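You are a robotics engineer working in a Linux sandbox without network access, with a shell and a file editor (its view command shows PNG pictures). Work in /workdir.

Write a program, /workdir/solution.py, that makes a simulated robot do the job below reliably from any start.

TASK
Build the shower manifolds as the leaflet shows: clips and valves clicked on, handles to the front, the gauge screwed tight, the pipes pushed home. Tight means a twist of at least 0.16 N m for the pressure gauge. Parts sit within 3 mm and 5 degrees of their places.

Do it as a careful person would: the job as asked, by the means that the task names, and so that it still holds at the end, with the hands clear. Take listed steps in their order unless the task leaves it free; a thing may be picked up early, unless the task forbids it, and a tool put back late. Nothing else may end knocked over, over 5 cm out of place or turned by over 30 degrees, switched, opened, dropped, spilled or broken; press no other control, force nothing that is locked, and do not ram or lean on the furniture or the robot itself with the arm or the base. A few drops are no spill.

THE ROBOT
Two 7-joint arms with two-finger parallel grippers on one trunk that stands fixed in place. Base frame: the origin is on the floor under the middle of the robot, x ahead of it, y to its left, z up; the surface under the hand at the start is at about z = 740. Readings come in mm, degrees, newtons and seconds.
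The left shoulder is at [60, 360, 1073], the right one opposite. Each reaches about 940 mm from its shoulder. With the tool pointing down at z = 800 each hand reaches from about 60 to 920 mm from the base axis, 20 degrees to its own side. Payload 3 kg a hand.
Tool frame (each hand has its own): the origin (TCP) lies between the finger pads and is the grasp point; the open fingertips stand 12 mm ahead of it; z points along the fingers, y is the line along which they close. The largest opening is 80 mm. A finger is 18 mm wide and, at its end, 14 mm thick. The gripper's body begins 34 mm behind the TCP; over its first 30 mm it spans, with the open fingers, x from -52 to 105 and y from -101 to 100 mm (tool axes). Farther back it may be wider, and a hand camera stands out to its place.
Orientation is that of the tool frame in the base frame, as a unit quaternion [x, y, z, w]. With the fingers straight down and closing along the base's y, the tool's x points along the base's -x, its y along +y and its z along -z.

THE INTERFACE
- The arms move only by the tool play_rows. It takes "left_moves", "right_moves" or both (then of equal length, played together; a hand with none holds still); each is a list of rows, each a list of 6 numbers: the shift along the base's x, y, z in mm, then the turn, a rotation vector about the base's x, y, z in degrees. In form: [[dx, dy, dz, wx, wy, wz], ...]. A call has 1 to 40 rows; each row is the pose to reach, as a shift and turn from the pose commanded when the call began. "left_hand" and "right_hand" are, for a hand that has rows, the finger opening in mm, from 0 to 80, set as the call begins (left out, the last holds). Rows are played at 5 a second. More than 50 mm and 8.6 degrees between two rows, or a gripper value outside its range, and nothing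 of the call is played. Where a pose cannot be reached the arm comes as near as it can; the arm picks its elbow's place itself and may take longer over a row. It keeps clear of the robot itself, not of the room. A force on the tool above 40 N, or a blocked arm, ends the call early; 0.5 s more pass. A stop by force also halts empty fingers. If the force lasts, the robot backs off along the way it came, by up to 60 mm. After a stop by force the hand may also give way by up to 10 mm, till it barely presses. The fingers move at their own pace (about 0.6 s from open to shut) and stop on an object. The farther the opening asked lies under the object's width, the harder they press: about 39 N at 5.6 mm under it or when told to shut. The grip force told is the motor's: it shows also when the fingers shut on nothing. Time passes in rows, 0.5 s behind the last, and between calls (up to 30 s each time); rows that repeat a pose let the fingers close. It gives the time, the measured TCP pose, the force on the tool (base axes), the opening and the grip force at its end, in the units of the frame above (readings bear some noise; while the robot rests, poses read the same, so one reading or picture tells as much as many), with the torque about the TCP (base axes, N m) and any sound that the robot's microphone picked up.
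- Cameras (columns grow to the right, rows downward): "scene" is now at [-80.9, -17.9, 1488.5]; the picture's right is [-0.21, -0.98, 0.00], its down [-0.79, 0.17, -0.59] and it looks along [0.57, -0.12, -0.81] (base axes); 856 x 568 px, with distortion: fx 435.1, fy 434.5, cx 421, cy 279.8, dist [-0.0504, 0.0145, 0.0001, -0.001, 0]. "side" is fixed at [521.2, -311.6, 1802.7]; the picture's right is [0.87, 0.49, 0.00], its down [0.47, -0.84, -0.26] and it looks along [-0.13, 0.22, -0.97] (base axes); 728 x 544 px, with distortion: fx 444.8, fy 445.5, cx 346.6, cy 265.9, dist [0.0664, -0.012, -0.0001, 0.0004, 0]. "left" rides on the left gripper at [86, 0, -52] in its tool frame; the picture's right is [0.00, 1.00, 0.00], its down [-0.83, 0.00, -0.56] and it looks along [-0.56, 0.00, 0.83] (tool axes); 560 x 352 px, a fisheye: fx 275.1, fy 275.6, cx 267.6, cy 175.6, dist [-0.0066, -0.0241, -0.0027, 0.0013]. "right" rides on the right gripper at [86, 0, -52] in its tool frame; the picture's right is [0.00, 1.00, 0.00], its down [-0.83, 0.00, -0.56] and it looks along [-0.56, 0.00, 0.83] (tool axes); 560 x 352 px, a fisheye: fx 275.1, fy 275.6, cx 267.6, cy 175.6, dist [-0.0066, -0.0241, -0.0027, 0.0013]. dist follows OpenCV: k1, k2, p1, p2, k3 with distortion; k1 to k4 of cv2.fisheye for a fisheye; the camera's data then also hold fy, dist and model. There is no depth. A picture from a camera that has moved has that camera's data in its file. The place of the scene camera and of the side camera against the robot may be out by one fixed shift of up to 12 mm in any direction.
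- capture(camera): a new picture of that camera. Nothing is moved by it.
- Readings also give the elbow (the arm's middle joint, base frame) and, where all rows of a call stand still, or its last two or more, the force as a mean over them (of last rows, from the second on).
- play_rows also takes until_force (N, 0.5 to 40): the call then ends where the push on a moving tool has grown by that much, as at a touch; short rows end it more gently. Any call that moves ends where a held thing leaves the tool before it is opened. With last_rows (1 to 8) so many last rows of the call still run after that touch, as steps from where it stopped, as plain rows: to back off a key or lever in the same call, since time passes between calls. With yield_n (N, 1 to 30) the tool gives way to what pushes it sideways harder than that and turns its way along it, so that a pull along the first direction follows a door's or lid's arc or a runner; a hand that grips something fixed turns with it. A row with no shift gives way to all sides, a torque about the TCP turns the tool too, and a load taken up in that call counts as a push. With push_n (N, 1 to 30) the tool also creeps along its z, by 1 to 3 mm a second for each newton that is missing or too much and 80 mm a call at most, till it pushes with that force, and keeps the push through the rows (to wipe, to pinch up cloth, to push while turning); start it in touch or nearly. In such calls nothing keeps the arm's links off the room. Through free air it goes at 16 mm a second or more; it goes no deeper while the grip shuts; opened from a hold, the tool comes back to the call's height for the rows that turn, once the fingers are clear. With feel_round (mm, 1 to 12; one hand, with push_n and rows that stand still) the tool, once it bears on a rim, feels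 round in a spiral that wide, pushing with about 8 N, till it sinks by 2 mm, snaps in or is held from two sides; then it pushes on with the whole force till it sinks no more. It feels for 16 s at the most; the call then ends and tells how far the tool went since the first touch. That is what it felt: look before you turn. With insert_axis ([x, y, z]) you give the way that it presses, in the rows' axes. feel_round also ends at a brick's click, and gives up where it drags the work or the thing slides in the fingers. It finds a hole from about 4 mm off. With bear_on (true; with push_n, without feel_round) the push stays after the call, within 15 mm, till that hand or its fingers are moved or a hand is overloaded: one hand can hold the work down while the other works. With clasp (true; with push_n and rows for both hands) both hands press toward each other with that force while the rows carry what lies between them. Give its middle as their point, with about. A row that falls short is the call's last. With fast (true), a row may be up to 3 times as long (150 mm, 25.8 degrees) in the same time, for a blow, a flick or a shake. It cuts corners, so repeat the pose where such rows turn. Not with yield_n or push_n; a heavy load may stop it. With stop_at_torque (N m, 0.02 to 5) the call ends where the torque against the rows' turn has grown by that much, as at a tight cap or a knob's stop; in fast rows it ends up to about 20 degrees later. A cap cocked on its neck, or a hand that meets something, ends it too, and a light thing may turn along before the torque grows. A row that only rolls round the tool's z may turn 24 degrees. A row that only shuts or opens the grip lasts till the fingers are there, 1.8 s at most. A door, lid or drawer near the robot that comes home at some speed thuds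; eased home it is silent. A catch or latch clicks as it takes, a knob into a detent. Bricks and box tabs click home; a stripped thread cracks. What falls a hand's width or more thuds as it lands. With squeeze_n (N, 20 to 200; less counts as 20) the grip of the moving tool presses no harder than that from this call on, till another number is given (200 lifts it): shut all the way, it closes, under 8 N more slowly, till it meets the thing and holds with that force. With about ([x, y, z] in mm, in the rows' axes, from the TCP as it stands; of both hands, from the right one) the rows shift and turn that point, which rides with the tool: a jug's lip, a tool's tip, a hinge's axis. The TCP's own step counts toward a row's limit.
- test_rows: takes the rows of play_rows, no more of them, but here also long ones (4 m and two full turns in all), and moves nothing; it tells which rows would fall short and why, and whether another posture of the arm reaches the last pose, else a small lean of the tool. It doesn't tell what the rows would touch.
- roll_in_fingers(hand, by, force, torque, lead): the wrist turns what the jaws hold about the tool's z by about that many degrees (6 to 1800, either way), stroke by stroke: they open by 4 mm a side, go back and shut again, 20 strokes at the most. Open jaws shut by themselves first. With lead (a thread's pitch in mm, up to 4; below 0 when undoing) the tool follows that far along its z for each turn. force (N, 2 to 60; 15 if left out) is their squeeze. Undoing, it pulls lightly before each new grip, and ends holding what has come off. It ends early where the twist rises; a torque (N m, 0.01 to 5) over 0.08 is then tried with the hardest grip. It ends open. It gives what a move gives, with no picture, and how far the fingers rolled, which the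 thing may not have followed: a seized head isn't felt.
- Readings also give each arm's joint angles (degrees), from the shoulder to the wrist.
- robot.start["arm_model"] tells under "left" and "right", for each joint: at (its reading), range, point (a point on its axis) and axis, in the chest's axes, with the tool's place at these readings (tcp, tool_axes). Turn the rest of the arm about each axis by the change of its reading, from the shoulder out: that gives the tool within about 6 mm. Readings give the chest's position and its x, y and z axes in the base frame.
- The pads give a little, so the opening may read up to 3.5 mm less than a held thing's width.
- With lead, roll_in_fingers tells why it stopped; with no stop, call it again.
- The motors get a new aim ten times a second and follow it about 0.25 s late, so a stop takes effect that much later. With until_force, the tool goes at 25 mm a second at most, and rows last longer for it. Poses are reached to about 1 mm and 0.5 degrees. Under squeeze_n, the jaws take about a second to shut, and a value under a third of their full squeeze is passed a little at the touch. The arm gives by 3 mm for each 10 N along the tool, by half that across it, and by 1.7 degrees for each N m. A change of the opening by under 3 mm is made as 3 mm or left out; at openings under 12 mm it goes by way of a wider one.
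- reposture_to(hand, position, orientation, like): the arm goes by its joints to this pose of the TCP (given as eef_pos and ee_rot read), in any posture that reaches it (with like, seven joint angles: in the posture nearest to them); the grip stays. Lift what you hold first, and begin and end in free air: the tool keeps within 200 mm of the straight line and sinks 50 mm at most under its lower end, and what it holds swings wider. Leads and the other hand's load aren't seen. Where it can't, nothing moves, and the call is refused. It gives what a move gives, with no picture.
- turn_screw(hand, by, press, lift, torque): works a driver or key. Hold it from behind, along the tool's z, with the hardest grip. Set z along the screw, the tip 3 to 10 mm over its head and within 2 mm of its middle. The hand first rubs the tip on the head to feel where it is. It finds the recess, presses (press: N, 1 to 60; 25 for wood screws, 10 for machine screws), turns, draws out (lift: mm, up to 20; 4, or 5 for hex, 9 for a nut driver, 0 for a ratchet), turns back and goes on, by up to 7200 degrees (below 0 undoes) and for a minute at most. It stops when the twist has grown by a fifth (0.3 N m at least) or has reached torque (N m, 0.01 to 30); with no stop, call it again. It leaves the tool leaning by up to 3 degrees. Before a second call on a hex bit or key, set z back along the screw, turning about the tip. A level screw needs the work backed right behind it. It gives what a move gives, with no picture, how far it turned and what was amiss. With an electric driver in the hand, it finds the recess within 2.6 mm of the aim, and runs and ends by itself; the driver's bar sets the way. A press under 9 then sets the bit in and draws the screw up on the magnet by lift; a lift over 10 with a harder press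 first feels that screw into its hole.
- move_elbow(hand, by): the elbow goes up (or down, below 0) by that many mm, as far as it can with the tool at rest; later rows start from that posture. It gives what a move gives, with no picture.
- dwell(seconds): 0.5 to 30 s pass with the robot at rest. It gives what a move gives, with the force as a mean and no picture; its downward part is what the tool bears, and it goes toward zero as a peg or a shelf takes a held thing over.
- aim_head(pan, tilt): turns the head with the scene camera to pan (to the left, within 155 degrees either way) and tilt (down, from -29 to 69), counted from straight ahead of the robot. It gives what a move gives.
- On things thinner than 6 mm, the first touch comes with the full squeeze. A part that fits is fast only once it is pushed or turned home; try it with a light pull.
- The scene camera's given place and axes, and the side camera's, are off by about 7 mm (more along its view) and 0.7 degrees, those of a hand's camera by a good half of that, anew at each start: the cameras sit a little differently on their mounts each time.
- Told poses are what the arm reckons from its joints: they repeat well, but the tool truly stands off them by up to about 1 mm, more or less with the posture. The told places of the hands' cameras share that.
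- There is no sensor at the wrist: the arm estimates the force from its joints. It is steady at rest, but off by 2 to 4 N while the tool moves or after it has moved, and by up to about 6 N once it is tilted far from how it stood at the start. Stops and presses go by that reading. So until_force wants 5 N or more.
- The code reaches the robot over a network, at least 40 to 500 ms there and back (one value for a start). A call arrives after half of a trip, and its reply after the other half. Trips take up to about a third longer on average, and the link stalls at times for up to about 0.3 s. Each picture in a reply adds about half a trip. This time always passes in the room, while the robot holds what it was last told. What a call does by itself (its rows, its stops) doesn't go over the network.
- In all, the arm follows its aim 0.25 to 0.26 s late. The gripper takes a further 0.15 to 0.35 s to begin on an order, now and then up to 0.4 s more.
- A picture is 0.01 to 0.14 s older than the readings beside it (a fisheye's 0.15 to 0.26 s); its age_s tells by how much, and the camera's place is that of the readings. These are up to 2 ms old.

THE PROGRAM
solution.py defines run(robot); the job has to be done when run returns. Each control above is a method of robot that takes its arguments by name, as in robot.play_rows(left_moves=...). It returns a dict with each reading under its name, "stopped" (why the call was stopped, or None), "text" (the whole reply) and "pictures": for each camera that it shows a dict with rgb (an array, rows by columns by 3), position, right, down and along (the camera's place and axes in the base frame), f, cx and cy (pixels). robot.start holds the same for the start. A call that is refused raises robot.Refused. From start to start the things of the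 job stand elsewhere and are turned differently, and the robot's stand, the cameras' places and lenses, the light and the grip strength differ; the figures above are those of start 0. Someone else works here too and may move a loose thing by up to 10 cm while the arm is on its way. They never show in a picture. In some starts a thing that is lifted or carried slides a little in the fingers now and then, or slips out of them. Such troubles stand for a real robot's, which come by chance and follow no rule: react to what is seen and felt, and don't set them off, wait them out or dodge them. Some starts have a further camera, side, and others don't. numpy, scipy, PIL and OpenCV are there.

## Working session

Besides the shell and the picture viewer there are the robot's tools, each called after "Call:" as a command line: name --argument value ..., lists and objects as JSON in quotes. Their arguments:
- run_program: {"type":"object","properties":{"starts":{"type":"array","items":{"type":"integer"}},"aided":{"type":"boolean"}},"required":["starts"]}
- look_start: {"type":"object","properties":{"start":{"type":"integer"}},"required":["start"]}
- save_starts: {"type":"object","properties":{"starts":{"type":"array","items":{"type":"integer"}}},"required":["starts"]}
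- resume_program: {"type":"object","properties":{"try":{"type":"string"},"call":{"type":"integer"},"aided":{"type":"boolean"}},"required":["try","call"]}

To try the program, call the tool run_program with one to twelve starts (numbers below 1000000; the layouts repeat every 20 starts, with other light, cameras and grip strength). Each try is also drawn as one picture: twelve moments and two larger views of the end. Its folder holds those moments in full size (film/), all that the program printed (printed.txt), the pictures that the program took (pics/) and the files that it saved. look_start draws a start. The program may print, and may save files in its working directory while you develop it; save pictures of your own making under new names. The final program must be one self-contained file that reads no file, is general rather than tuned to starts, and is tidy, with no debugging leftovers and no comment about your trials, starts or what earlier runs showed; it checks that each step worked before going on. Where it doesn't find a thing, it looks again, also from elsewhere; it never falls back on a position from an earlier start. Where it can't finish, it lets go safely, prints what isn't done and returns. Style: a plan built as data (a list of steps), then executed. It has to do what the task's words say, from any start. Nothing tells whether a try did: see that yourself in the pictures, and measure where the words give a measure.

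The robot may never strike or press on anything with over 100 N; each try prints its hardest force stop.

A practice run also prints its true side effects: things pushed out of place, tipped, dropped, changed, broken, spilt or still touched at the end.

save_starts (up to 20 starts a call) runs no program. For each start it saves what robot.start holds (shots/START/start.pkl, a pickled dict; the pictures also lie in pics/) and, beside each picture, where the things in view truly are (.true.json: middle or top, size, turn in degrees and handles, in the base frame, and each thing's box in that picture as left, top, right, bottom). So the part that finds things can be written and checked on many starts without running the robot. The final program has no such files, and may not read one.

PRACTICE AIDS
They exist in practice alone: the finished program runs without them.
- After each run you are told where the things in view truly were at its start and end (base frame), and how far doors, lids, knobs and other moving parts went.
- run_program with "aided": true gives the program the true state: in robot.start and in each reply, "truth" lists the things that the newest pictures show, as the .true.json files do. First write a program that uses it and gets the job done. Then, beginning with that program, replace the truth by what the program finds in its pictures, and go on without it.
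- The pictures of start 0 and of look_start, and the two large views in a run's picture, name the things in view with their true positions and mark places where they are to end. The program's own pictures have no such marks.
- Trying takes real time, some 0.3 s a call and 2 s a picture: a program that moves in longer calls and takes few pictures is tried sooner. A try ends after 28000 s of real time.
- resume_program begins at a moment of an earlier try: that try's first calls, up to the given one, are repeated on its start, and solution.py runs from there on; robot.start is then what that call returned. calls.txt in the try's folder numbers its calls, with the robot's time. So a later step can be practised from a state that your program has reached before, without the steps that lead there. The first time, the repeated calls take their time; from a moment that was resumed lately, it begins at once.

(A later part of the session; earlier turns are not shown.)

```bash
cd /workdir && ls && wc -l src/*.py && cat dev/mk.sh && cat dev/all.sh && cat dev/lg.sh
```

```text
__pycache__
dev
pics
runs
shots
solution.py
src
start0
v
   209 src/a_geom.py
   108 src/b_models.py
   185 src/c_vision.py
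   221 src/d_arm.py
   301 src/e_find.py
   108 src/f_bench.py
   123 src/g_move.py
   106 src/h_survey.py
   278 src/i_hold.py
   206 src/j_handle.py
   248 src/k_mount.py
    58 src/z_plan.py
  2151 total
#!/bin/bash
# mk.sh [experiment|-] [run checkpoint]: dev build;  STOP='step name' ends before that step
cd /workdir
{ cat src/[a-y]_*.py; cat dev/hooks.py; cat src/z_*.py; if [ -n "$1" ] && [ "$1" != "-" ]; then cat dev/$1.py; fi
if [ -n "$STOP" ]; then echo "_STOP='$STOP'"; fi
if [ -n "$2" ]; then echo "_RESUME='$(base64 -w0 runs/$2/ck_$3.bin)'"; grep "checkpoint $3 " runs/$2/log.txt >&2; fi; } > solution.py
python3 -m py_compile solution.py && wc -l solution.py
#!/bin/bash
# all.sh seed troubles layouts...
export OMP_NUM_THREADS=1 OPENBLAS_NUM_THREADS=1; s=$1; t=$2; shift; shift
printf '%s\n' "$@" | xargs -P2 -I{} sh -c "timeout 400 python3 /workdir/dev/stub.py {} $s $t 2>&1 | tail -${TAIL:-8} | cut -c1-200 > /tmp/stub_out_{}; cat /tmp/stub_out_{}"
#!/bin/bash
# lg.sh run [from] [to]: summary log (no moves);  M=1 with moves
sed -n "/${2:-.}/,/${3:-NEVERMATCH}/p" /workdir/runs/$1/log.txt | { if [ -z "$M" ]; then grep -vE '^  \[[0-9.]+\] [LR] at' | sed -E 's/^  \[[0-9.]+\] ([LR]) picture (p[0-9]+).*/\1\2/' ; else sed -E 's/ T \[[^]]*\]//; s/ off .*bias.*//'; fi; } | sed -E 's/ +/ /g; s/\[ /[/g; s/ \]/]/g; s/-0\.([] ])/0\1/g; s/([0-9])\.([] ])/\1\2/g' | cut -c1-${W:-150} | awk '/^[LR]p[0-9]+$/{printf "%s ",$0;next}{print}'
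```

```bash
cd /workdir && cat src/k_mount.py src/z_plan.py
```

```text
# ---------------------------------------------------------------- mounting

# How a part goes on: the height over its seat at which it meets the mouth, the push that sends it home, whether it clicks.
Joint = namedtuple("Joint", "mouth push clicks")
JOINTS = {"manifold": Joint(23, 0, False), "clip": Joint(13, 22, True), "gauge": Joint(10.9, 0, False),
          "valve": Joint(20, 26, True), "pipe": Joint(22, 15, False)}
STIFFNESS = 1.6
THREAD_PITCH = 1.5
TIGHT = 0.35
CHECK_VIEWS = ((200, 0, 10), (200, 70, 10))
FINAL_VIEWS = ((280, 0, 5), (280, 60, 5), (280, -45, 5))


def find_seat(bench, step, views, others):
    """The step's seat as the views show the thing that carries it, and the share of that thing's borders that show."""
    base = bench.mounted.get(step.base)
    solids = base.solids if base else placed(PLATE, bench.plate)
    rest_of_them = [s for part in bench.parts(base) for s in part.solids] + (placed(PLATE[2:], bench.plate) if base else [])
    seat = bench.seat(step)

    def moved(x):
        return seat.nudged(vec(*x[:3], 0, 0, x[3]))

    def model(x):
        return [(view.pose, placed(solids, moved(x) @ seat.inv())) for view in views]

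    x, share, count = fit(model, (1.5, 1.5, 0.3, 0.15), views, rest_of_them + others, spans=(9, 5, 3, 2))
    log("  base", round(share, 2), count, x)  #DEV
    return moved(x), share


def line_up(crew, arm, step, guise):
    """Brings the held part over its seat. Gives the tool's pose at which it is home."""
    bench, part = crew.bench, arm.part
    for _ in range(3):
        crew.travel(arm, (bench.seat(step) @ guise @ arm.grip.inv()).shifted(33 * EZ))
        view = arm.look()
        slid = check_grip(arm, view, bench.solids())
        seat, share = find_seat(bench, step, [view], placed(part.shape, view.tool @ arm.grip))
        tool = seat @ guise @ arm.grip.inv()
        if share < 0.3:
            raise Lost(f"the seat of the {step.name} is not as it was", seat.t)
        if tool.R[2, 2] > -0.8 or Space(bench, bench.obstacles()).room(outfit(tool, arm.opening + 6), ENOUGH) < 0:
            raise Trouble(f"the {part} has slid too far in the fingers")
        if not slid:
            break
    return tool


def enter(arm, tool, joint):
    """Lowers the held part into its mouth, feeling for it where it meets the rim. Tells whether it went in."""
    def is_in():
        return arm.pose.t[2] - tool.t[2] < joint.mouth - 2.2

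    touched = arm.move(tool.shifted(27 * EZ), tool.shifted(-9 * EZ), step=3, until_force=7)
    log("  touch", round(arm.pose.t[2] - tool.t[2], 1))  #DEV
    if not touched or arm.pose.t[2] < tool.t[2] - 5:
        return False
    if is_in():
        return True
    arm.move(push_n=11, feel_round=3, insert_axis=[0, 0, -1], rest=3)
    went_in, aside = is_in(), (arm.pose.t - tool.t) * vec(1, 1, 0)
    log("  felt", arm.pose.t - tool.t)  #DEV
    arm.move(arm.goal.shifted(10 / STIFFNESS * EZ), step=3)
    arm.aim = arm.reading
    if went_in:
        arm.move(Pose((*(tool.t + aside / 2)[:2], arm.pose.t[2]), tool.R))
    return went_in


def push(arm, force, travel):
    """Pushes straight down with the force; what is pushed may go down by that travel."""
    arm.move(arm.goal.shifted(-(travel + force / STIFFNESS + 5) * EZ), step=2, until_force=force, rest=0)


def screw_tight(arm):
    """Starts the thread under a light push, then turns on until a fresh grip meets the full twist at once."""
    arm.move(*[arm.goal.nudged(vec(0, 0, 0, 0, 0, -yaw)) for yaw in (90, 180)], swing=16, push_n=6)
    arm.part = None
    for _ in range(6):
        arm.read(arm.robot.roll_in_fingers(hand=arm.side, by=1800, force=15, torque=TIGHT, lead=THREAD_PITCH))
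        arm.aim = arm.reading
        note_move(arm, "roll")  #DEV
        if "twist" in (arm.reply["stopped"] or "") and abs(arm.reply["fingers rolled"]) < 60:
            return True
    return False


def stance_on(crew, part, holds):
    """The best way for a hand to get at a mounted part in one of the holds, or None."""
    stances = Planner(crew, part).best([Stance(arm, part.pose, hold) for arm in crew.arms.values() for hold in holds])
    return stances[0][1] if stances else None


def press_on(crew, part):
    """Presses a part home with the shut fingertips. Gives the arm that did it."""
    stance = stance_on(crew, part, from_above((0, 0, POINTS[part.kind][:, 2].max() + 12), 0, range(0, 360, 30)))
    if stance is None:
        raise Trouble(f"no hand can press on the {part}")
    arm, tool = stance.arm, part.pose @ stance.hold.tool
    crew.travel(arm, tool.shifted(25 * EZ), opening=0)
    arm.move(tool.shifted(-9 * EZ), step=3, until_force=7)
    push(arm, JOINTS[part.kind].push + 4, 6)
    arm.withdraw(45 * EZ)
    return arm


def adjust(crew, part, pose):
    """Grips a mounted part and slides or turns it to the pose. Gives the arm that did it, or None if there is no room."""
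    stance = stance_on(crew, part, from_above((-140, 0, 14), 21.8, (0, 180)) if part.kind == "manifold" else MOUNTING_HOLDS[part.kind])
    if stance is None:
        return None
    arm, _, hold = stance
    tool = part.pose @ hold.tool
    crew.travel(arm, hover(part, tool), opening=hold.opening)
    arm.look()
    close_in(arm, part, hover(part, tool), tool)
    arm.take(part, hold)
    arm.move(pose @ hold.tool, step=1, swing=1.5, rest=2, until_force=18)
    arm.release()
    arm.withdraw(hover(part, tool).t - tool.t)
    part.pose = pose
    return arm


def take_off_pipe(crew, part):
    """Makes room about a mounted part: the nearest pipe is put by, and its step is to be done again."""
    pipes = [other for other in crew.bench.mounted.values() if other.kind == "pipe"]
    pipe = min(pipes, key=lambda other: np.linalg.norm(other.middle - part.middle), default=None)
    way = pipe and Planner(crew, pipe).aside()
    if not way:
        raise Trouble(f"no hand can set the {part} right")
    if pick(crew, pipe, way.start):
        set_down(crew, way.end)


def measure(crew, part, views):
    """How a mounted part sits: its pose against its seat, and the share of its borders that show."""
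    bench = crew.bench
    seat, _ = find_seat(bench, part.step, views, [])
    spin = 0 if part.kind in FREE_TURNING else 4
    pose, share = locate(part, views, bench.solids(part), shift=2.5, lift=4, lean=1.5, spin=spin, reach=9)
    off = min((seat.inv() @ pose @ guise for guise in GUISES[part.kind]), key=lambda p: p.gap(Pose())[1])
    log("  sits", part.step.name, round(share, 2), off.t, rotvec(off.R))  #DEV
    return off, share


def fault(part, off, slack=1.0):
    """What is wrong with a part that sits like this, or None."""
    sideways, yaw = np.hypot(*off.t[:2]), 0 if part.kind in FREE_TURNING else abs(heading(off.R[:, 0]))
    if sideways > 6 or off.t[2] > JOINTS[part.kind].mouth - 3 or angle(off.R[:, 2], EZ) > (2.5 if part.kind == "manifold" else 7):
        return "off"
    if off.t[2] > 3 and part.kind != "manifold":
        return "high"
    if (part.kind == "manifold" and abs(off.t[0]) > 1.7 * slack) or (part.kind == "valve" and yaw > 2.7 * slack):
        return "askew"
    return None


def confirm(crew, part, views, home=True):
    """Checks in the views that the part sits in its place, and mends what it can."""
    bench, step = crew.bench, part.step
    for _ in range(6):
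        off, share = measure(crew, part, views)
        if share < 0.5 or fault(part, off):
            views = crew.look_round(crew.nearest(part.middle), part.middle, CHECK_VIEWS) or views
            off, share = measure(crew, part, views)
        wrong, seat = fault(part, off), bench.seat(step)
        if share < 0.35 or wrong == "off" or (wrong and part.kind == "gauge"):
            crew.forget(part)
            raise Lost(f"the {step.name} does not sit in its place", seat.t)
        part.pose = seat @ level((off.t[0] * (part.kind == "manifold"), 0, 0), heading(off.R[:, 0]) * (part.kind == "valve"))
        if wrong == "high" or not home:
            views, home = [press_on(crew, part).look()], True
        elif wrong and (arm := adjust(crew, part, seat)):
            views = [arm.look()]
        elif fault(part, off, slack=1.6):
            take_off_pipe(crew, part)
        else:
            return
    print(f"not sure: the {step.name} could not be set quite right")


def mount(crew, step):
    """Fetches a part, puts it on its seat and checks it."""
    bench, joint = crew.bench, JOINTS[step.sort[0]]
    if step.name in bench.mounted:
        part = bench.mounted[step.name]
        return confirm(crew, part, crew.look_round(crew.nearest(part.middle), part.middle, CHECK_VIEWS), not joint.clicks)
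    arm, pose, _ = fetch(crew, step)
    part, clicks, guise = arm.part, arm.clicks, bench.seat(step).inv() @ pose
    for _ in range(3):
        tool = line_up(crew, arm, step, guise)
        if enter(arm, tool, joint):
            break
        arm.withdraw((tool.t[2] + 33 - arm.pose.t[2]) * EZ)
        base = bench.mounted.get(step.base)
        if part.kind == "pipe" and fault(base, measure(crew, base, [arm.look()])[0]) == "askew":
            crew.done.discard(step.base)
            raise Trouble(f"the {step.base} has turned")
    else:
        raise Trouble(f"the {part} does not go onto its seat")
    sank_freely = arm.pose.t[2] - tool.t[2] < 4
    if joint.push:
        push(arm, joint.push, arm.pose.t[2] - tool.t[2])
        log("  pushed", round(arm.pose.t[2] - tool.t[2], 1), arm.clicks - clicks)  #DEV
    if part.kind == "valve" and sank_freely and arm.clicks == clicks:
        arm.withdraw(40 * EZ)
        arm.grip, arm.hold = arm.grip @ END_FOR_END, Hold(END_FOR_END @ arm.hold.tool, arm.hold.width)
        raise Trouble(f"the {part} is upside down")
    tight = part.kind != "gauge" or screw_tight(arm)
    arm.release()
    arm.withdraw(45 * EZ)
    if not tight:
        raise Lost("the gauge does not come tight", tool.t)
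    part.pose, part.step, bench.mounted[step.name] = bench.seat(step), step, part
    confirm(crew, part, [arm.look()], arm.clicks > clicks or not joint.clicks)


def inspect(crew, _step):
    """Looks the whole work over once more."""
    bench = crew.bench
    views = crew.look_round(crew.nearest(bench.plate.t), bench.plate((0, 0, 60)), FINAL_VIEWS)
    for part in (part for part in list(bench.mounted.values()) if part.step):
        off, share = measure(crew, part, views)
        if share < 0.35 or fault(part, off):
            confirm(crew, part, views)


def recover(crew, trouble):
    """Empties the hands and finds the parts again after a trouble."""
    if crew.sought:
        crew.failed.append(crew.sought)
    for arm in crew.arms.values():
        if arm.part:
            put_away(crew, arm)
    if isinstance(trouble, Lost):
        take_stock(crew, trouble.where)


def clear_hands(crew, _step):
    for arm in crew.arms.values():
        if arm.part:
            put_away(crew, arm)
    for arm in crew.arms.values():
        crew.park(arm)


# ---------------------------------------------------------------- the plan

class Step:
    """One thing to do; for a part to mount also its sort, the step that it sits on (None: the plate) and its seat there."""

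    def __init__(self, action, name, sort=None, base=None, seat=None):
        self.action, self.name, self.sort, self.base, self.seat = action, name, sort, base, seat


ROWS = {"red": "hot", "blue": "cold"}
PORTS = [("red", 1), ("red", 2), ("blue", 1), ("blue", 2), ("blue", 3)]

PLAN = [
    Step(survey, "survey"),
    *[Step(mount, f"{row} manifold", ("manifold", colour), None, level((ROW_X[colour], 0, SEAT_Z), -90))
      for colour, row in ROWS.items()],
    *[Step(mount, f"{row} {end} clip", ("clip", "white"), None, Pose((ROW_X[colour], y, SEAT_Z + 0.8)))
      for end, y in zip(("left", "right"), CRADLE_Y) for colour, row in reversed(ROWS.items())],
    Step(mount, "gauge", ("gauge", "black"), "hot manifold", Pose((PITCH, 0, PORT_Z + 1.1))),
    *[Step(mount, f"{colour} valve {n}", ("valve", colour), f"{ROWS[colour]} manifold", level(((n - 2) * PITCH, 0, PORT_Z), 90))
      for colour, n in PORTS],
    Step(inspect, "check before the pipes"),
    *[Step(mount, f"{colour} pipe {n}", ("pipe", colour), f"{colour} valve {n}", Pose((0, 0, 42.5))) for colour, n in PORTS],
    Step(inspect, "final check"),
    Step(clear_hands, "clearing the hands"),
]
ATTEMPTS = 5


def run(robot):
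    crew, failures, trouble = Crew(robot), Counter(), None
    crew = dev_start(robot)  #DEV

    def remaining():
        return [step for step in PLAN if step.name not in crew.done]

    while remaining() and max(failures.values(), default=0) < ATTEMPTS:
        step = remaining()[0]
        try:
            if trouble is None:
                dev_step(crew, step)  #DEV
                step.action(crew, step)
                crew.done.add(step.name)
            elif step.action is not survey:
                recover(crew, trouble)
            trouble = None
        except (Trouble, robot.Refused) as error:
            print(f"{step.name}: {error}")
            log("!! TROUBLE", step.name, error)  #DEV
            failures[step.name] += 1
            trouble = error
    if remaining():
        print("not done:", ", ".join(step.name for step in remaining()))
        try:
            if crew.bench:
                clear_hands(crew, None)
        except (Trouble, robot.Refused) as error:
            print(f"the hands are not clear: {error}")
```

```bash
cd /workdir && cat src/a_geom.py src/b_models.py src/d_arm.py
```

```text
"""Builds the shower manifolds: finds the parts with the hands' cameras and mounts them in the leaflet's order."""

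from collections import Counter, namedtuple

import cv2
import numpy as np
from scipy import ndimage
from scipy.spatial import cKDTree
from scipy.spatial.transform import Rotation

# ---------------------------------------------------------------- poses

EX, EY, EZ = np.eye(3)
DOWN = np.diag([-1.0, 1.0, -1.0])


def vec(*values):
    return np.array(values, float)


def unit(v):
    return v / (np.linalg.norm(v, axis=-1, keepdims=True) + 1e-12)


def turn(rotvec):
    """Rotation matrix of a rotation vector in degrees."""
    return cv2.Rodrigues(np.radians(np.asarray(rotvec, float)))[0]


def rotvec(R):
    return Rotation.from_matrix(R).as_rotvec(degrees=True)


def angle(u, v):
    return float(np.degrees(np.arccos(np.clip(unit(u) @ unit(v), -1, 1))))


def heading(v):
    return float(np.degrees(np.arctan2(v[1], v[0])))


def wrap(a, period=360.0):
    return (a + period / 2) % period - period / 2


class Pose:
    """A rigid placement: a local point p lies at R p + t."""

    def __init__(self, t=(0, 0, 0), R=None):
        self.t = np.array(t, float)
        self.R = np.eye(3) if R is None else np.array(R, float)

    def __matmul__(self, other):
        return Pose(self(other.t), self.R @ other.R)

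    def __call__(self, points):
        return np.asarray(points, float) @ self.R.T + self.t

    def inv(self):
        return Pose(-self.t @ self.R, self.R.T)

    def shifted(self, d):
        return Pose(self.t + d, self.R)

    def nudged(self, x):
        """Shifted by x[:3] and turned by x[3:6] about its own origin, in the outer axes."""
        return Pose(self.t + x[:3], turn(x[3:6]) @ self.R)

    def gap(self, other):
        """Distance in mm and angle in degrees to another pose."""
        return float(np.linalg.norm(self.t - other.t)), float(np.linalg.norm(rotvec(self.R @ other.R.T)))


def level(t, yaw):
    return Pose(t, turn(yaw * EZ))


# ---------------------------------------------------------------- shapes

CORNERS = vec(*[(x, y, z) for x in (-1, 1) for y in (-1, 1) for z in (-1, 1)])
RIMS = vec(*[(np.cos(a), np.sin(a), z) for a in np.radians(range(0, 360, 30)) for z in (-1, 1)])


class Solid:
    """A box, or a cylinder along its own z, with half sizes and a colour."""

    def __init__(self, is_round, colour, pose, half):
        self.round, self.colour, self.pose, self.half = is_round, colour, pose, np.array(half, float)

    def at(self, pose):
        return Solid(self.round, self.colour, pose @ self.pose, self.half)

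    def corners(self):
        return self.pose((RIMS if self.round else CORNERS) * self.half)

    def hit(self, origin, rays):
        """Distance along each ray to the solid, inf where it misses."""
        o = (origin - self.pose.t) @ self.pose.R / self.half
        d = rays @ self.pose.R / self.half
        d = np.where(np.abs(d) < 1e-9, 1e-9, d)
        a, b = (-1 - o) / d, (1 - o) / d
        near, far = np.minimum(a, b), np.maximum(a, b)
        if self.round:
            qa = d[:, 0] ** 2 + d[:, 1] ** 2
            qb = d[:, :2] @ o[:2]
            disc = qb * qb - qa * (o[:2] @ o[:2] - 1)
            root = np.sqrt(np.maximum(disc, 0))
            near = np.where(disc > 0, np.maximum((-qb - root) / qa, near[:, 2]), np.inf)
            far = np.minimum((-qb + root) / qa, far[:, 2])
        else:
            near, far = near.max(1), far.min(1)
        return np.where((near <= far) & (near > 0), near, np.inf)

    def distance(self, points):
        """Signed distance of points from the surface."""
        q = np.abs((points - self.pose.t) @ self.pose.R)
        if self.round:
            q = np.stack([np.hypot(q[..., 0], q[..., 1]), q[..., 2]], -1) - self.half[1:]
        else:
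            q = q - self.half
        return np.linalg.norm(np.maximum(q, 0), axis=-1) + np.minimum(q.max(-1), 0)

    def normals(self, points):
        """The outward normals at points on a box."""
        q = (points - self.pose.t) @ self.pose.R / self.half
        return (np.sign(q) * (np.abs(q) == np.abs(q).max(1, keepdims=True))) @ self.pose.R.T

    def edges(self, eye, step):
        """Points (in units of the half sizes) and tangents of the lines that may show from eye."""
        def spread(half):
            n = int(np.clip(round(2 * half / step), 1, 40))
            return (np.arange(n) + 0.5) * 2 / n - 1

        points, tangents = [], []
        if self.round:
            a = np.pi * spread(np.pi * self.half[0])
            for z in (-1, 1):
                points.append(np.stack([np.cos(a), np.sin(a), 0 * a + z], 1))
                tangents.append(np.stack([-np.sin(a), np.cos(a), 0 * a], 1))
            e = (eye - self.pose.t) @ self.pose.R
            ratio = self.half[0] / (np.hypot(e[0], e[1]) + 1e-9)
            z = spread(self.half[2])
            for side in (-1, 1) if ratio < 0.9 else ():
                b = np.arctan2(e[1], e[0]) + side * np.arccos(ratio)
                points.append(np.stack([0 * z + np.cos(b), 0 * z + np.sin(b), z], 1))
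                tangents.append(np.tile(EZ, (len(z), 1)))
        else:
            for k in range(3):
                s = spread(self.half[k])
                for u, v in ((-1, -1), (-1, 1), (1, -1), (1, 1)):
                    points.append(np.roll(np.stack([s, 0 * s + u, 0 * s + v], 1), k, 1))
                    tangents.append(np.tile(np.eye(3)[k], (len(s), 1)))
        return np.vstack(points), np.vstack(tangents) @ self.pose.R.T


def box(colour, xs, ys, zs):
    lo, hi = np.sort([xs, ys, zs], 1).T
    return Solid(False, colour, Pose((lo + hi) / 2), (hi - lo) / 2)


def rod(colour, radius, span, axis=2, at=(0, 0, 0)):
    direction = np.eye(3)[axis]
    pose = Pose(vec(*at) + direction * np.mean(span), np.roll(np.eye(3), 2 - axis, 1))
    return Solid(True, colour, pose, (radius, radius, abs(span[1] - span[0]) / 2))


def placed(solids, pose):
    return [s.at(pose) for s in solids]


def cast(solids, origin, rays):
    """For each ray the distance to the nearest solid and its index (-1: none)."""
    depth, index = np.full(len(rays), np.inf), np.full(len(rays), -1)
    for i, s in enumerate(solids):
        to = s.pose.t - origin
        reach = to @ to - s.half @ s.half
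        pick = np.flatnonzero(rays @ to > np.sqrt(reach)) if reach > 0 else np.arange(len(rays))
        if len(pick):
            d = s.hit(origin, rays[pick])
            nearer = d < depth[pick]
            depth[pick[nearer]], index[pick[nearer]] = d[nearer], i
    return depth, index


def surface_points(solids, step=5.0):
    """Points spread over the edges and faces of the solids."""
    points = []
    for s in solids:
        axes = [np.linspace(-1, 1, int(2 * h / step) + 2) for h in s.half]
        u = np.stack(np.meshgrid(*axes, indexing="ij"), -1).reshape(-1, 3)
        u = u[np.abs(u).max(1) == 1]
        if s.round:
            u[:, :2] *= (np.abs(u[:, :2]).max(1) / (np.linalg.norm(u[:, :2], axis=1) + 1e-9))[:, None]
        points.append(s.pose(u * s.half))
    return np.vstack(points)


def clearance(points, solids, far=60.0):
    """The least distance from the points to the solids, or far if it is more."""
    lo, hi = points.min(0), points.max(0)
    for s in solids:
        extent = np.abs(s.pose.R) @ s.half
        if (np.maximum(lo - s.pose.t, s.pose.t - hi) - extent).max() < far:
            near = points[(np.abs(points - s.pose.t) < extent + max(far, 0)).all(1)]
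            if len(near):
                far = min(far, float(s.distance(near).min()))
    return far


# ---------------------------------------------------------------- the things

ROW_X = {"red": 55.0, "blue": -55.0}
CRADLE_Y = (92.0, -92.0)
SEAT_Z = 14.0
BAR = 24.0
PITCH = 55.0
PORT_Z = 28.0
STUB_TOP = 48.0
BOARD = 6.0
TRAY = vec(165, 115)
TRAY_HEIGHT = 12.0
RAIL = 8.0


def plate_solids():
    """Origin in the middle of the top face, x from the cold row to the hot row."""
    cradle = [box("black", (-12.65, 12.65), (-8.05, 8.05), (0, 13.75))]
    for a in (-1, 1):
        cradle.append(box("black", (a * 12.65, a * 20.4), (-8.05, 8.05), (0, 37)))
        cradle += [box("black", (a * 20.4, a * 26), (b * 8.6, b * 12.4), (0, 28.5)) for b in (-1, 1)]
    solids = [box("grey", (-109.7, 109.7), (-169.8, 169.8), (-0.5, 0)),
              box("unseen", (-109.6, 109.6), (-169.7, 169.7), (-BOARD, -0.5))]
    for colour, x in ROW_X.items():
        solids.append(box(colour, (x - 30.1, x + 30.1), (124.9, 165.4), (0, 0.05)))
        for y in CRADLE_Y:
            solids += placed(cradle, Pose((x, y, 0)))
    return solids


def manifold_solids(colour):
    """Origin under the middle port, x from the coloured inlet to the closed end."""
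    axis = (0, 0, BAR / 2)
    solids = [box("brass", (-104.5, 104.5), (-11.7, 11.7), (0.3, BAR - 0.3)), rod(colour, 10.9, (-157.7, -118), 0, axis),
              rod("unseen", 14.6, (-118, -104.5), 0, axis), rod("unseen", 14.6, (104.5, 117), 0, axis)]
    for x in (-PITCH / 2, PITCH / 2):
        solids.append(box(colour, (x - 9.2, x + 9.2), (-12, 12), (0, BAR)))
    for x in (-PITCH, 0, PITCH):
        solids.append(rod("brass", 11, (BAR - 0.3, PORT_Z), 2, (x, 0, 0)))
        stud = colour == "red" and x > 0
        solids.append(rod("brass", 5, (PORT_Z, 40), 2, (x, 0, 0)) if stud
                      else rod("copper", 7.3, (PORT_Z, STUB_TOP - 0.4), 2, (x, 0, 0)))
    return solids


def clip_solids(_colour):
    """Origin between the feet, x along the bridge."""
    legs = [box("pale", (s * 21.2, s * 25.9), (-7.3, 7.3), (0.3, 23.8)) for s in (-1, 1)]
    return legs + [box("pale", (-25.3, 25.3), (-7.3, 7.3), (23.8, 29.7))]


def gauge_solids(colour):
    """Origin under the nut."""
    return [rod(colour, 24.8, (26, 45.8)), rod("white", 22.1, (45, 45.85)), rod("brass", 10.5, (0, 26))]


def valve_solids(colour, waist=31.0):
    """Origin in the lower mouth, the handle toward -x. The brass waist lies a little nearer to the lower end."""
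    return [rod(colour, 12.75, (0.1, waist - 11)), rod(colour, 12.75, (waist + 11, 63.9)),
            rod("brass", 11.4, (waist - 11, waist + 11)), rod("brass", 3, (-18, -10), 0, (0, 0, waist)),
            box(colour, (-27, -17), (-4.25, 4.25), (waist - 16.2, waist + 16.2))]


END_FOR_END = Pose((0, 0, 64), turn(180 * EX))


def pipe_solids(colour):
    """Origin in the lower mouth."""
    return [rod(colour, 7.75, (0, 90)), rod("hole", 5.3, (-0.05, 1)), rod("hole", 5.3, (89, 90.05))]


SOLIDS = {"manifold": manifold_solids, "clip": clip_solids, "gauge": gauge_solids,
          "valve": valve_solids, "pipe": pipe_solids}
POINTS = {kind: surface_points(solids("red"), 3.5) for kind, solids in SOLIDS.items()}
PLATE = plate_solids()
PLATE_POINTS = surface_points([s for s in PLATE if s.colour == "black"], 3.0)

# ---------------------------------------------------------------- the hand

CAMERA = Pose((86, 0, -52), Rotation.from_matrix([[0, -0.8268, -0.5625], [1, 0, 0], [0, -0.5625, 0.8268]]).as_matrix())


def pad_solids(opening):
    """The finger ends as the hand's camera sees them."""
    solids = []
    for s in (-1, 1):
        def across(a, b):
            return s * (opening / 2 + a), s * (opening / 2 + b)

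        solids += [box("black", (-10.1, 9), across(0.6, 8.9), (-5.6, 8.6)),
                   box("white", (-10.1, 9), across(8.9, 13.8), (-5.6, 8.6)),
                   box("unseen", (-10, 8), across(-1, 1.5), (-6, 11)),
                   box("unseen", (-10, 10), across(10.5, 30), (-40, -7))]
    return solids


def hand_solids(opening, pad=0.0):
    """Fingers (the first four), body, camera and wrist, as room that the hand takes up."""
    solids = []
    for s in (-1, 1):
        o = opening / 2
        solids += [box("hand", (-9.5 - pad, 9.5 + pad), (s * (o - pad), s * (o + 14 + pad)), (-9 - pad, 11.5)),
                   box("hand", (-10.5, 10.5), (s * (o + 6), s * (o + 26)), (-34, -9))]
    return solids + [box("hand", (-22, 22), (-101, 101), (-100, -34)), box("hand", (-53, -22), (-20, 20), (-92, -46)),
                     box("hand", (68, 106), (-17, 17), (-72, -34)), box("hand", (22, 75), (-7, 7), (-92, -58)),
                     rod("hand", 52, (-260, -100))]


# ---------------------------------------------------------------- the arms

class Trouble(Exception):
    """A step went wrong in a way that another attempt may mend."""


class Lost(Trouble):
    """A part is not where it should be."""

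    def __init__(self, message, where):
        super().__init__(message)
        self.where = where


class Kinematics:
    """The arm's joints, to tell which poses it reaches and in what posture."""

    def __init__(self, start, side):
        model = start["arm_model"][side]
        chest = Pose(start["chest position"], np.array(start["chest axes"]).T)
        self.at, self.range = np.array(model["at"]), np.array(model["range"])
        self.range[2] = (-28, 28)
        self.points, self.axes = chest(model["point"]), unit(np.array(model["axis"]) @ chest.R.T)
        self.tool = chest @ Pose(model["tcp"], Rotation.from_matrix(np.array(model["tool_axes"]).T).as_matrix())
        self.shoulder = self.points[0]
        tool, points, _ = self.forward(vec(0, 0, 0, 168, 0, 90, 0))
        wrist = tool.inv()(points[5])
        self.folded, self.wrist = np.linalg.norm(points[5] - self.shoulder), (np.hypot(*wrist[:2]), -wrist[2])

    def forward(self, q):
        """The tool's pose, and each joint's point and axis."""
        chain, points, axes = Pose(), [], []
        for point, axis, change in zip(self.points, self.axes, q - self.at):
            points.append(chain(point))
            axes.append(chain.R @ axis)
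            R = turn(axis * change)
            chain = chain @ Pose(point - R @ point, R)
        return chain @ self.tool, np.array(points), np.array(axes)

    def eased(self, pose):
        """The pose, leaning as far as it takes to keep the wrist from coming nearer to the shoulder than the elbow folds."""
        out = unit((pose.t - self.shoulder) * vec(1, 1, 0))
        for lean in range(40):
            R = turn(lean * np.cross(EZ, out)) @ pose.R
            z = R[:, 2]
            wrist = pose.t - self.wrist[0] * unit(out - (out @ z) * z) - self.wrist[1] * z
            if np.linalg.norm(wrist - self.shoulder) >= self.folded or z[2] > -0.5:
                break
        return Pose(pose.t, R)

    def solve(self, pose, margin=4.0):
        """Joint angles with the elbow up and away from all limits, or None."""
        lo, hi = self.range[:, 0] + margin, self.range[:, 1] - margin
        wrist = pose((0, 0, -200)) - self.shoulder
        q = vec(heading(wrist) * self.axes[0][2], 5, 0, 115, 0, 60, 0)
        tool, _, axes = self.forward(q)
        twist = wrap(heading(pose.R[:, 1]) - heading(tool.R[:, 1])) * axes[6][2]
        q[6] = wrap(twist - self.range[6].mean()) + self.range[6].mean()
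        for _ in range(40):
            q = np.clip(q, lo, hi)
            tool, points, axes = self.forward(q)
            miss = np.concatenate([pose.t - tool.t, 4 * rotvec(pose.R @ tool.R.T)])
            if np.linalg.norm(miss) < 1:
                return q
            J = np.vstack([np.radians(np.cross(axes, tool.t - points).T), 4 * axes.T])
            freedom = vec(1, 1, 0.15, 1, 1, 1, 1)
            for _ in range(2):
                step = freedom * (J.T @ np.linalg.solve((J * freedom) @ J.T + 0.02 * np.eye(6), miss))
                freedom[((q <= lo) & (step < 0)) | ((q >= hi) & (step > 0))] = 1e-4
            q = q + step * min(1.0, 20 / np.abs(step).max())
        return None


class Arm:
    """One arm. Poses are those of the tool as its own camera places it among the things."""

    def __init__(self, robot, side):
        self.robot, self.side = robot, side
        self.kin = Kinematics(robot.start, side)
        self.outward = 1.0 if side == "left" else -1.0
        self.mount, self.shift, self.bias = Pose(), np.zeros(3), np.zeros(3)
        self.part, self.hold, self.grip, self.doubt = None, None, None, 1.0
        self.looks, self.clicks = 0, 0
        self.read(robot.start)
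        self.aim = self.reading

    def read(self, reply):
        def get(name):
            return np.array(reply[f"{self.side}_{name}"], float)

        self.reading = Pose(get("eef_pos"), Rotation.from_quat(get("ee_rot")).as_matrix())
        self.force = get("mean force") if f"{self.side}_mean force" in reply else get("force")
        self.torque, self.joints, self.opening = get("wrist_torque"), get("joint angles"), float(get("opening"))
        self.reply = reply
        self.clicks += any(line.startswith("heard") and ("snap" in line or "click" in line)
                           for line in reply["text"].splitlines())
        if self.part and self.opening < max(self.hold.width - 8, self.hold.width / 2):
            part, self.part, self.aim = self.part, None, self.reading
            note_move(self, "SLIP")  #DEV
            raise Lost(f"the {part} slipped out of the fingers", self.pose.t)

    @property
    def pose(self):
        return self.reading.shifted(self.bias)

    @property
    def goal(self):
        return self.aim.shifted(self.bias)

    def path(self, poses, step, swing):
        """Poses at small steps on straight lines through the poses; a roll goes the way that the wrist allows."""
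        def divided(start, d, w):
            n = int(np.ceil(max(np.linalg.norm(d) / step, np.linalg.norm(w) / swing, 1) - 1e-3))
            return [start.nudged(np.concatenate([d, w]) * i / n) for i in range(1, n + 1)]

        steps = poses[:1]
        for last, target in zip(poses, poses[1:]):
            w = rotvec(target.R @ last.R.T)
            joints = self.kin.solve(self.kin.eased(target)) if np.linalg.norm(w) > 100 else None
            if joints is not None:
                roll = (w @ last.R[:, 2]) * (self.kin.forward(self.joints)[2][6] @ self.reading.R[:, 2])
                if abs(self.joints[6] + roll - joints[6]) > 200:
                    w = w - 360 * unit(w)
            for pose in map(self.kin.eased, divided(last, target.t - last.t, w)):
                steps += divided(steps[-1], pose.t - steps[-1].t, rotvec(pose.R @ steps[-1].R.T))
        return steps[1:]

    def rows(self, poses):
        """Rows for poses, with the turn carried on smoothly past half a circle."""
        rows, before = [], np.zeros(3)
        for p in poses:
            w = rotvec(p.R @ self.goal.R.T)
            before = min((w, w - 360 * unit(w)), key=lambda c: np.linalg.norm(c - before))
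            rows.append([round(float(c), 3) for c in (*(p.t - self.goal.t), *before)])
        return rows

    def move(self, *targets, step=40.0, swing=8.0, rest=1, opening=None, **options):
        """Goes through the targets in straight lines. Returns why it stopped early, or None."""
        poses = self.path([self.goal, *(targets or [self.goal])], step, swing)
        poses += poses[-1:] * rest
        if opening is not None:
            options[f"{self.side}_hand"] = float(np.clip(opening, 0, 80))
        while poses:
            batch, poses = poses[:40], poses[40:]
            self.read(self.robot.play_rows(**{f"{self.side}_moves": self.rows(batch)}, **options))
            self.aim = batch[-1].shifted(-self.bias)
            note_move(self, options)  #DEV
            off, turned = self.reading.gap(self.aim)
            if self.reply["stopped"] or {"push_n", "yield_n"} & set(options) or off > 3 or turned > 2.5:
                self.aim = self.reading
                return self.reply["stopped"] or (None if {"push_n", "yield_n"} & set(options) else "short")
        return None

    def withdraw(self, shift):
        """Moves away by the shift, also where a push was still on."""
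        target = self.pose.shifted(shift)
        if self.move(target, step=20) and self.pose.gap(target)[0] > 6:
            self.move(target, step=20)

    def take(self, part, hold, doubt=1.0):
        """Shuts the fingers on the part; doubt scales how far it may sit from where the hold has it."""
        if self.move(opening=0, rest=0):
            self.move(opening=0, rest=0)
        if not hold.width - 5 < self.opening < hold.width + 3:
            self.move(opening=hold.opening, rest=0)
            raise Lost(f"the fingers missed the {part}", self.pose.t)
        self.part, self.hold, self.grip, self.doubt = part, hold, hold.tool.inv(), doubt

    def release(self):
        self.part = None
        self.move(opening=self.hold.opening, rest=0)

    def can_follow(self, *targets):
        rows = self.rows(self.path([self.goal, *targets], 120, 25))
        if len(rows) > 40:
            return False
        reply = self.robot.test_rows(**{f"{self.side}_moves": rows})
        if "short" in reply["text"]: log("  test", self.side, reply["text"][:400])  #DEV
        return "short" not in reply["text"]

    def reposture(self, pose):
        """Goes to the pose by the joints, if it can into the posture with the elbow up."""
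        joints, target = self.kin.solve(pose), pose.shifted(-self.bias)
        orientation = Rotation.from_matrix(target.R).as_quat().tolist()
        for posture in ([] if joints is None else [{"like": joints.tolist()}]) + [{}]:
            try:
                self.read(self.robot.reposture_to(hand=self.side, position=target.t.tolist(), orientation=orientation, **posture))
            except self.robot.Refused:
                log("  reposture refused", posture)  #DEV
                continue
            self.aim = self.reading
            note_move(self, {"reposture": posture})  #DEV
            return
        raise Trouble(f"the {self.side} arm cannot change its posture")

    def look(self):
        """A picture from this hand's camera, taken while the tool is free."""
        reply = self.robot.capture(camera=self.side)
        self.truth = reply.get("truth")  #DEV
        picture = dict(reply["pictures"][self.side])
        picture["position"] = np.asarray(picture["position"]) + self.shift
        view = View(picture, self.mount)
        view.tool = view.told @ CAMERA.inv()
        view.blockers = placed(hand_solids(self.opening, 1.5)[:5], view.tool)
        self.looks += 1
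        self.bias += (view.tool.t - self.reading.t - self.bias) / min(self.looks, 8)
        note_view(self, view)  #DEV
        self.aim = view.tool.shifted(-self.bias)
        return view

    def at_ease(self, pose):
        """The pose, moved toward or away from the shoulder to where the wrist can turn freely."""
        out = (pose.t - self.kin.shoulder) * vec(1, 1, 0)
        return pose.shifted(unit(out) * np.clip(np.linalg.norm(out), 430, 620) - out)

    def viewpoint(self, spot, distance, yaw, tilt):
        """The tool pose at which the camera looks at the spot; tilt 34 looks straight down."""
        R = turn(yaw * EZ) @ turn(tilt * EY) @ DOWN
        return Pose(spot - R @ CAMERA((0, 0, distance)), R)
```

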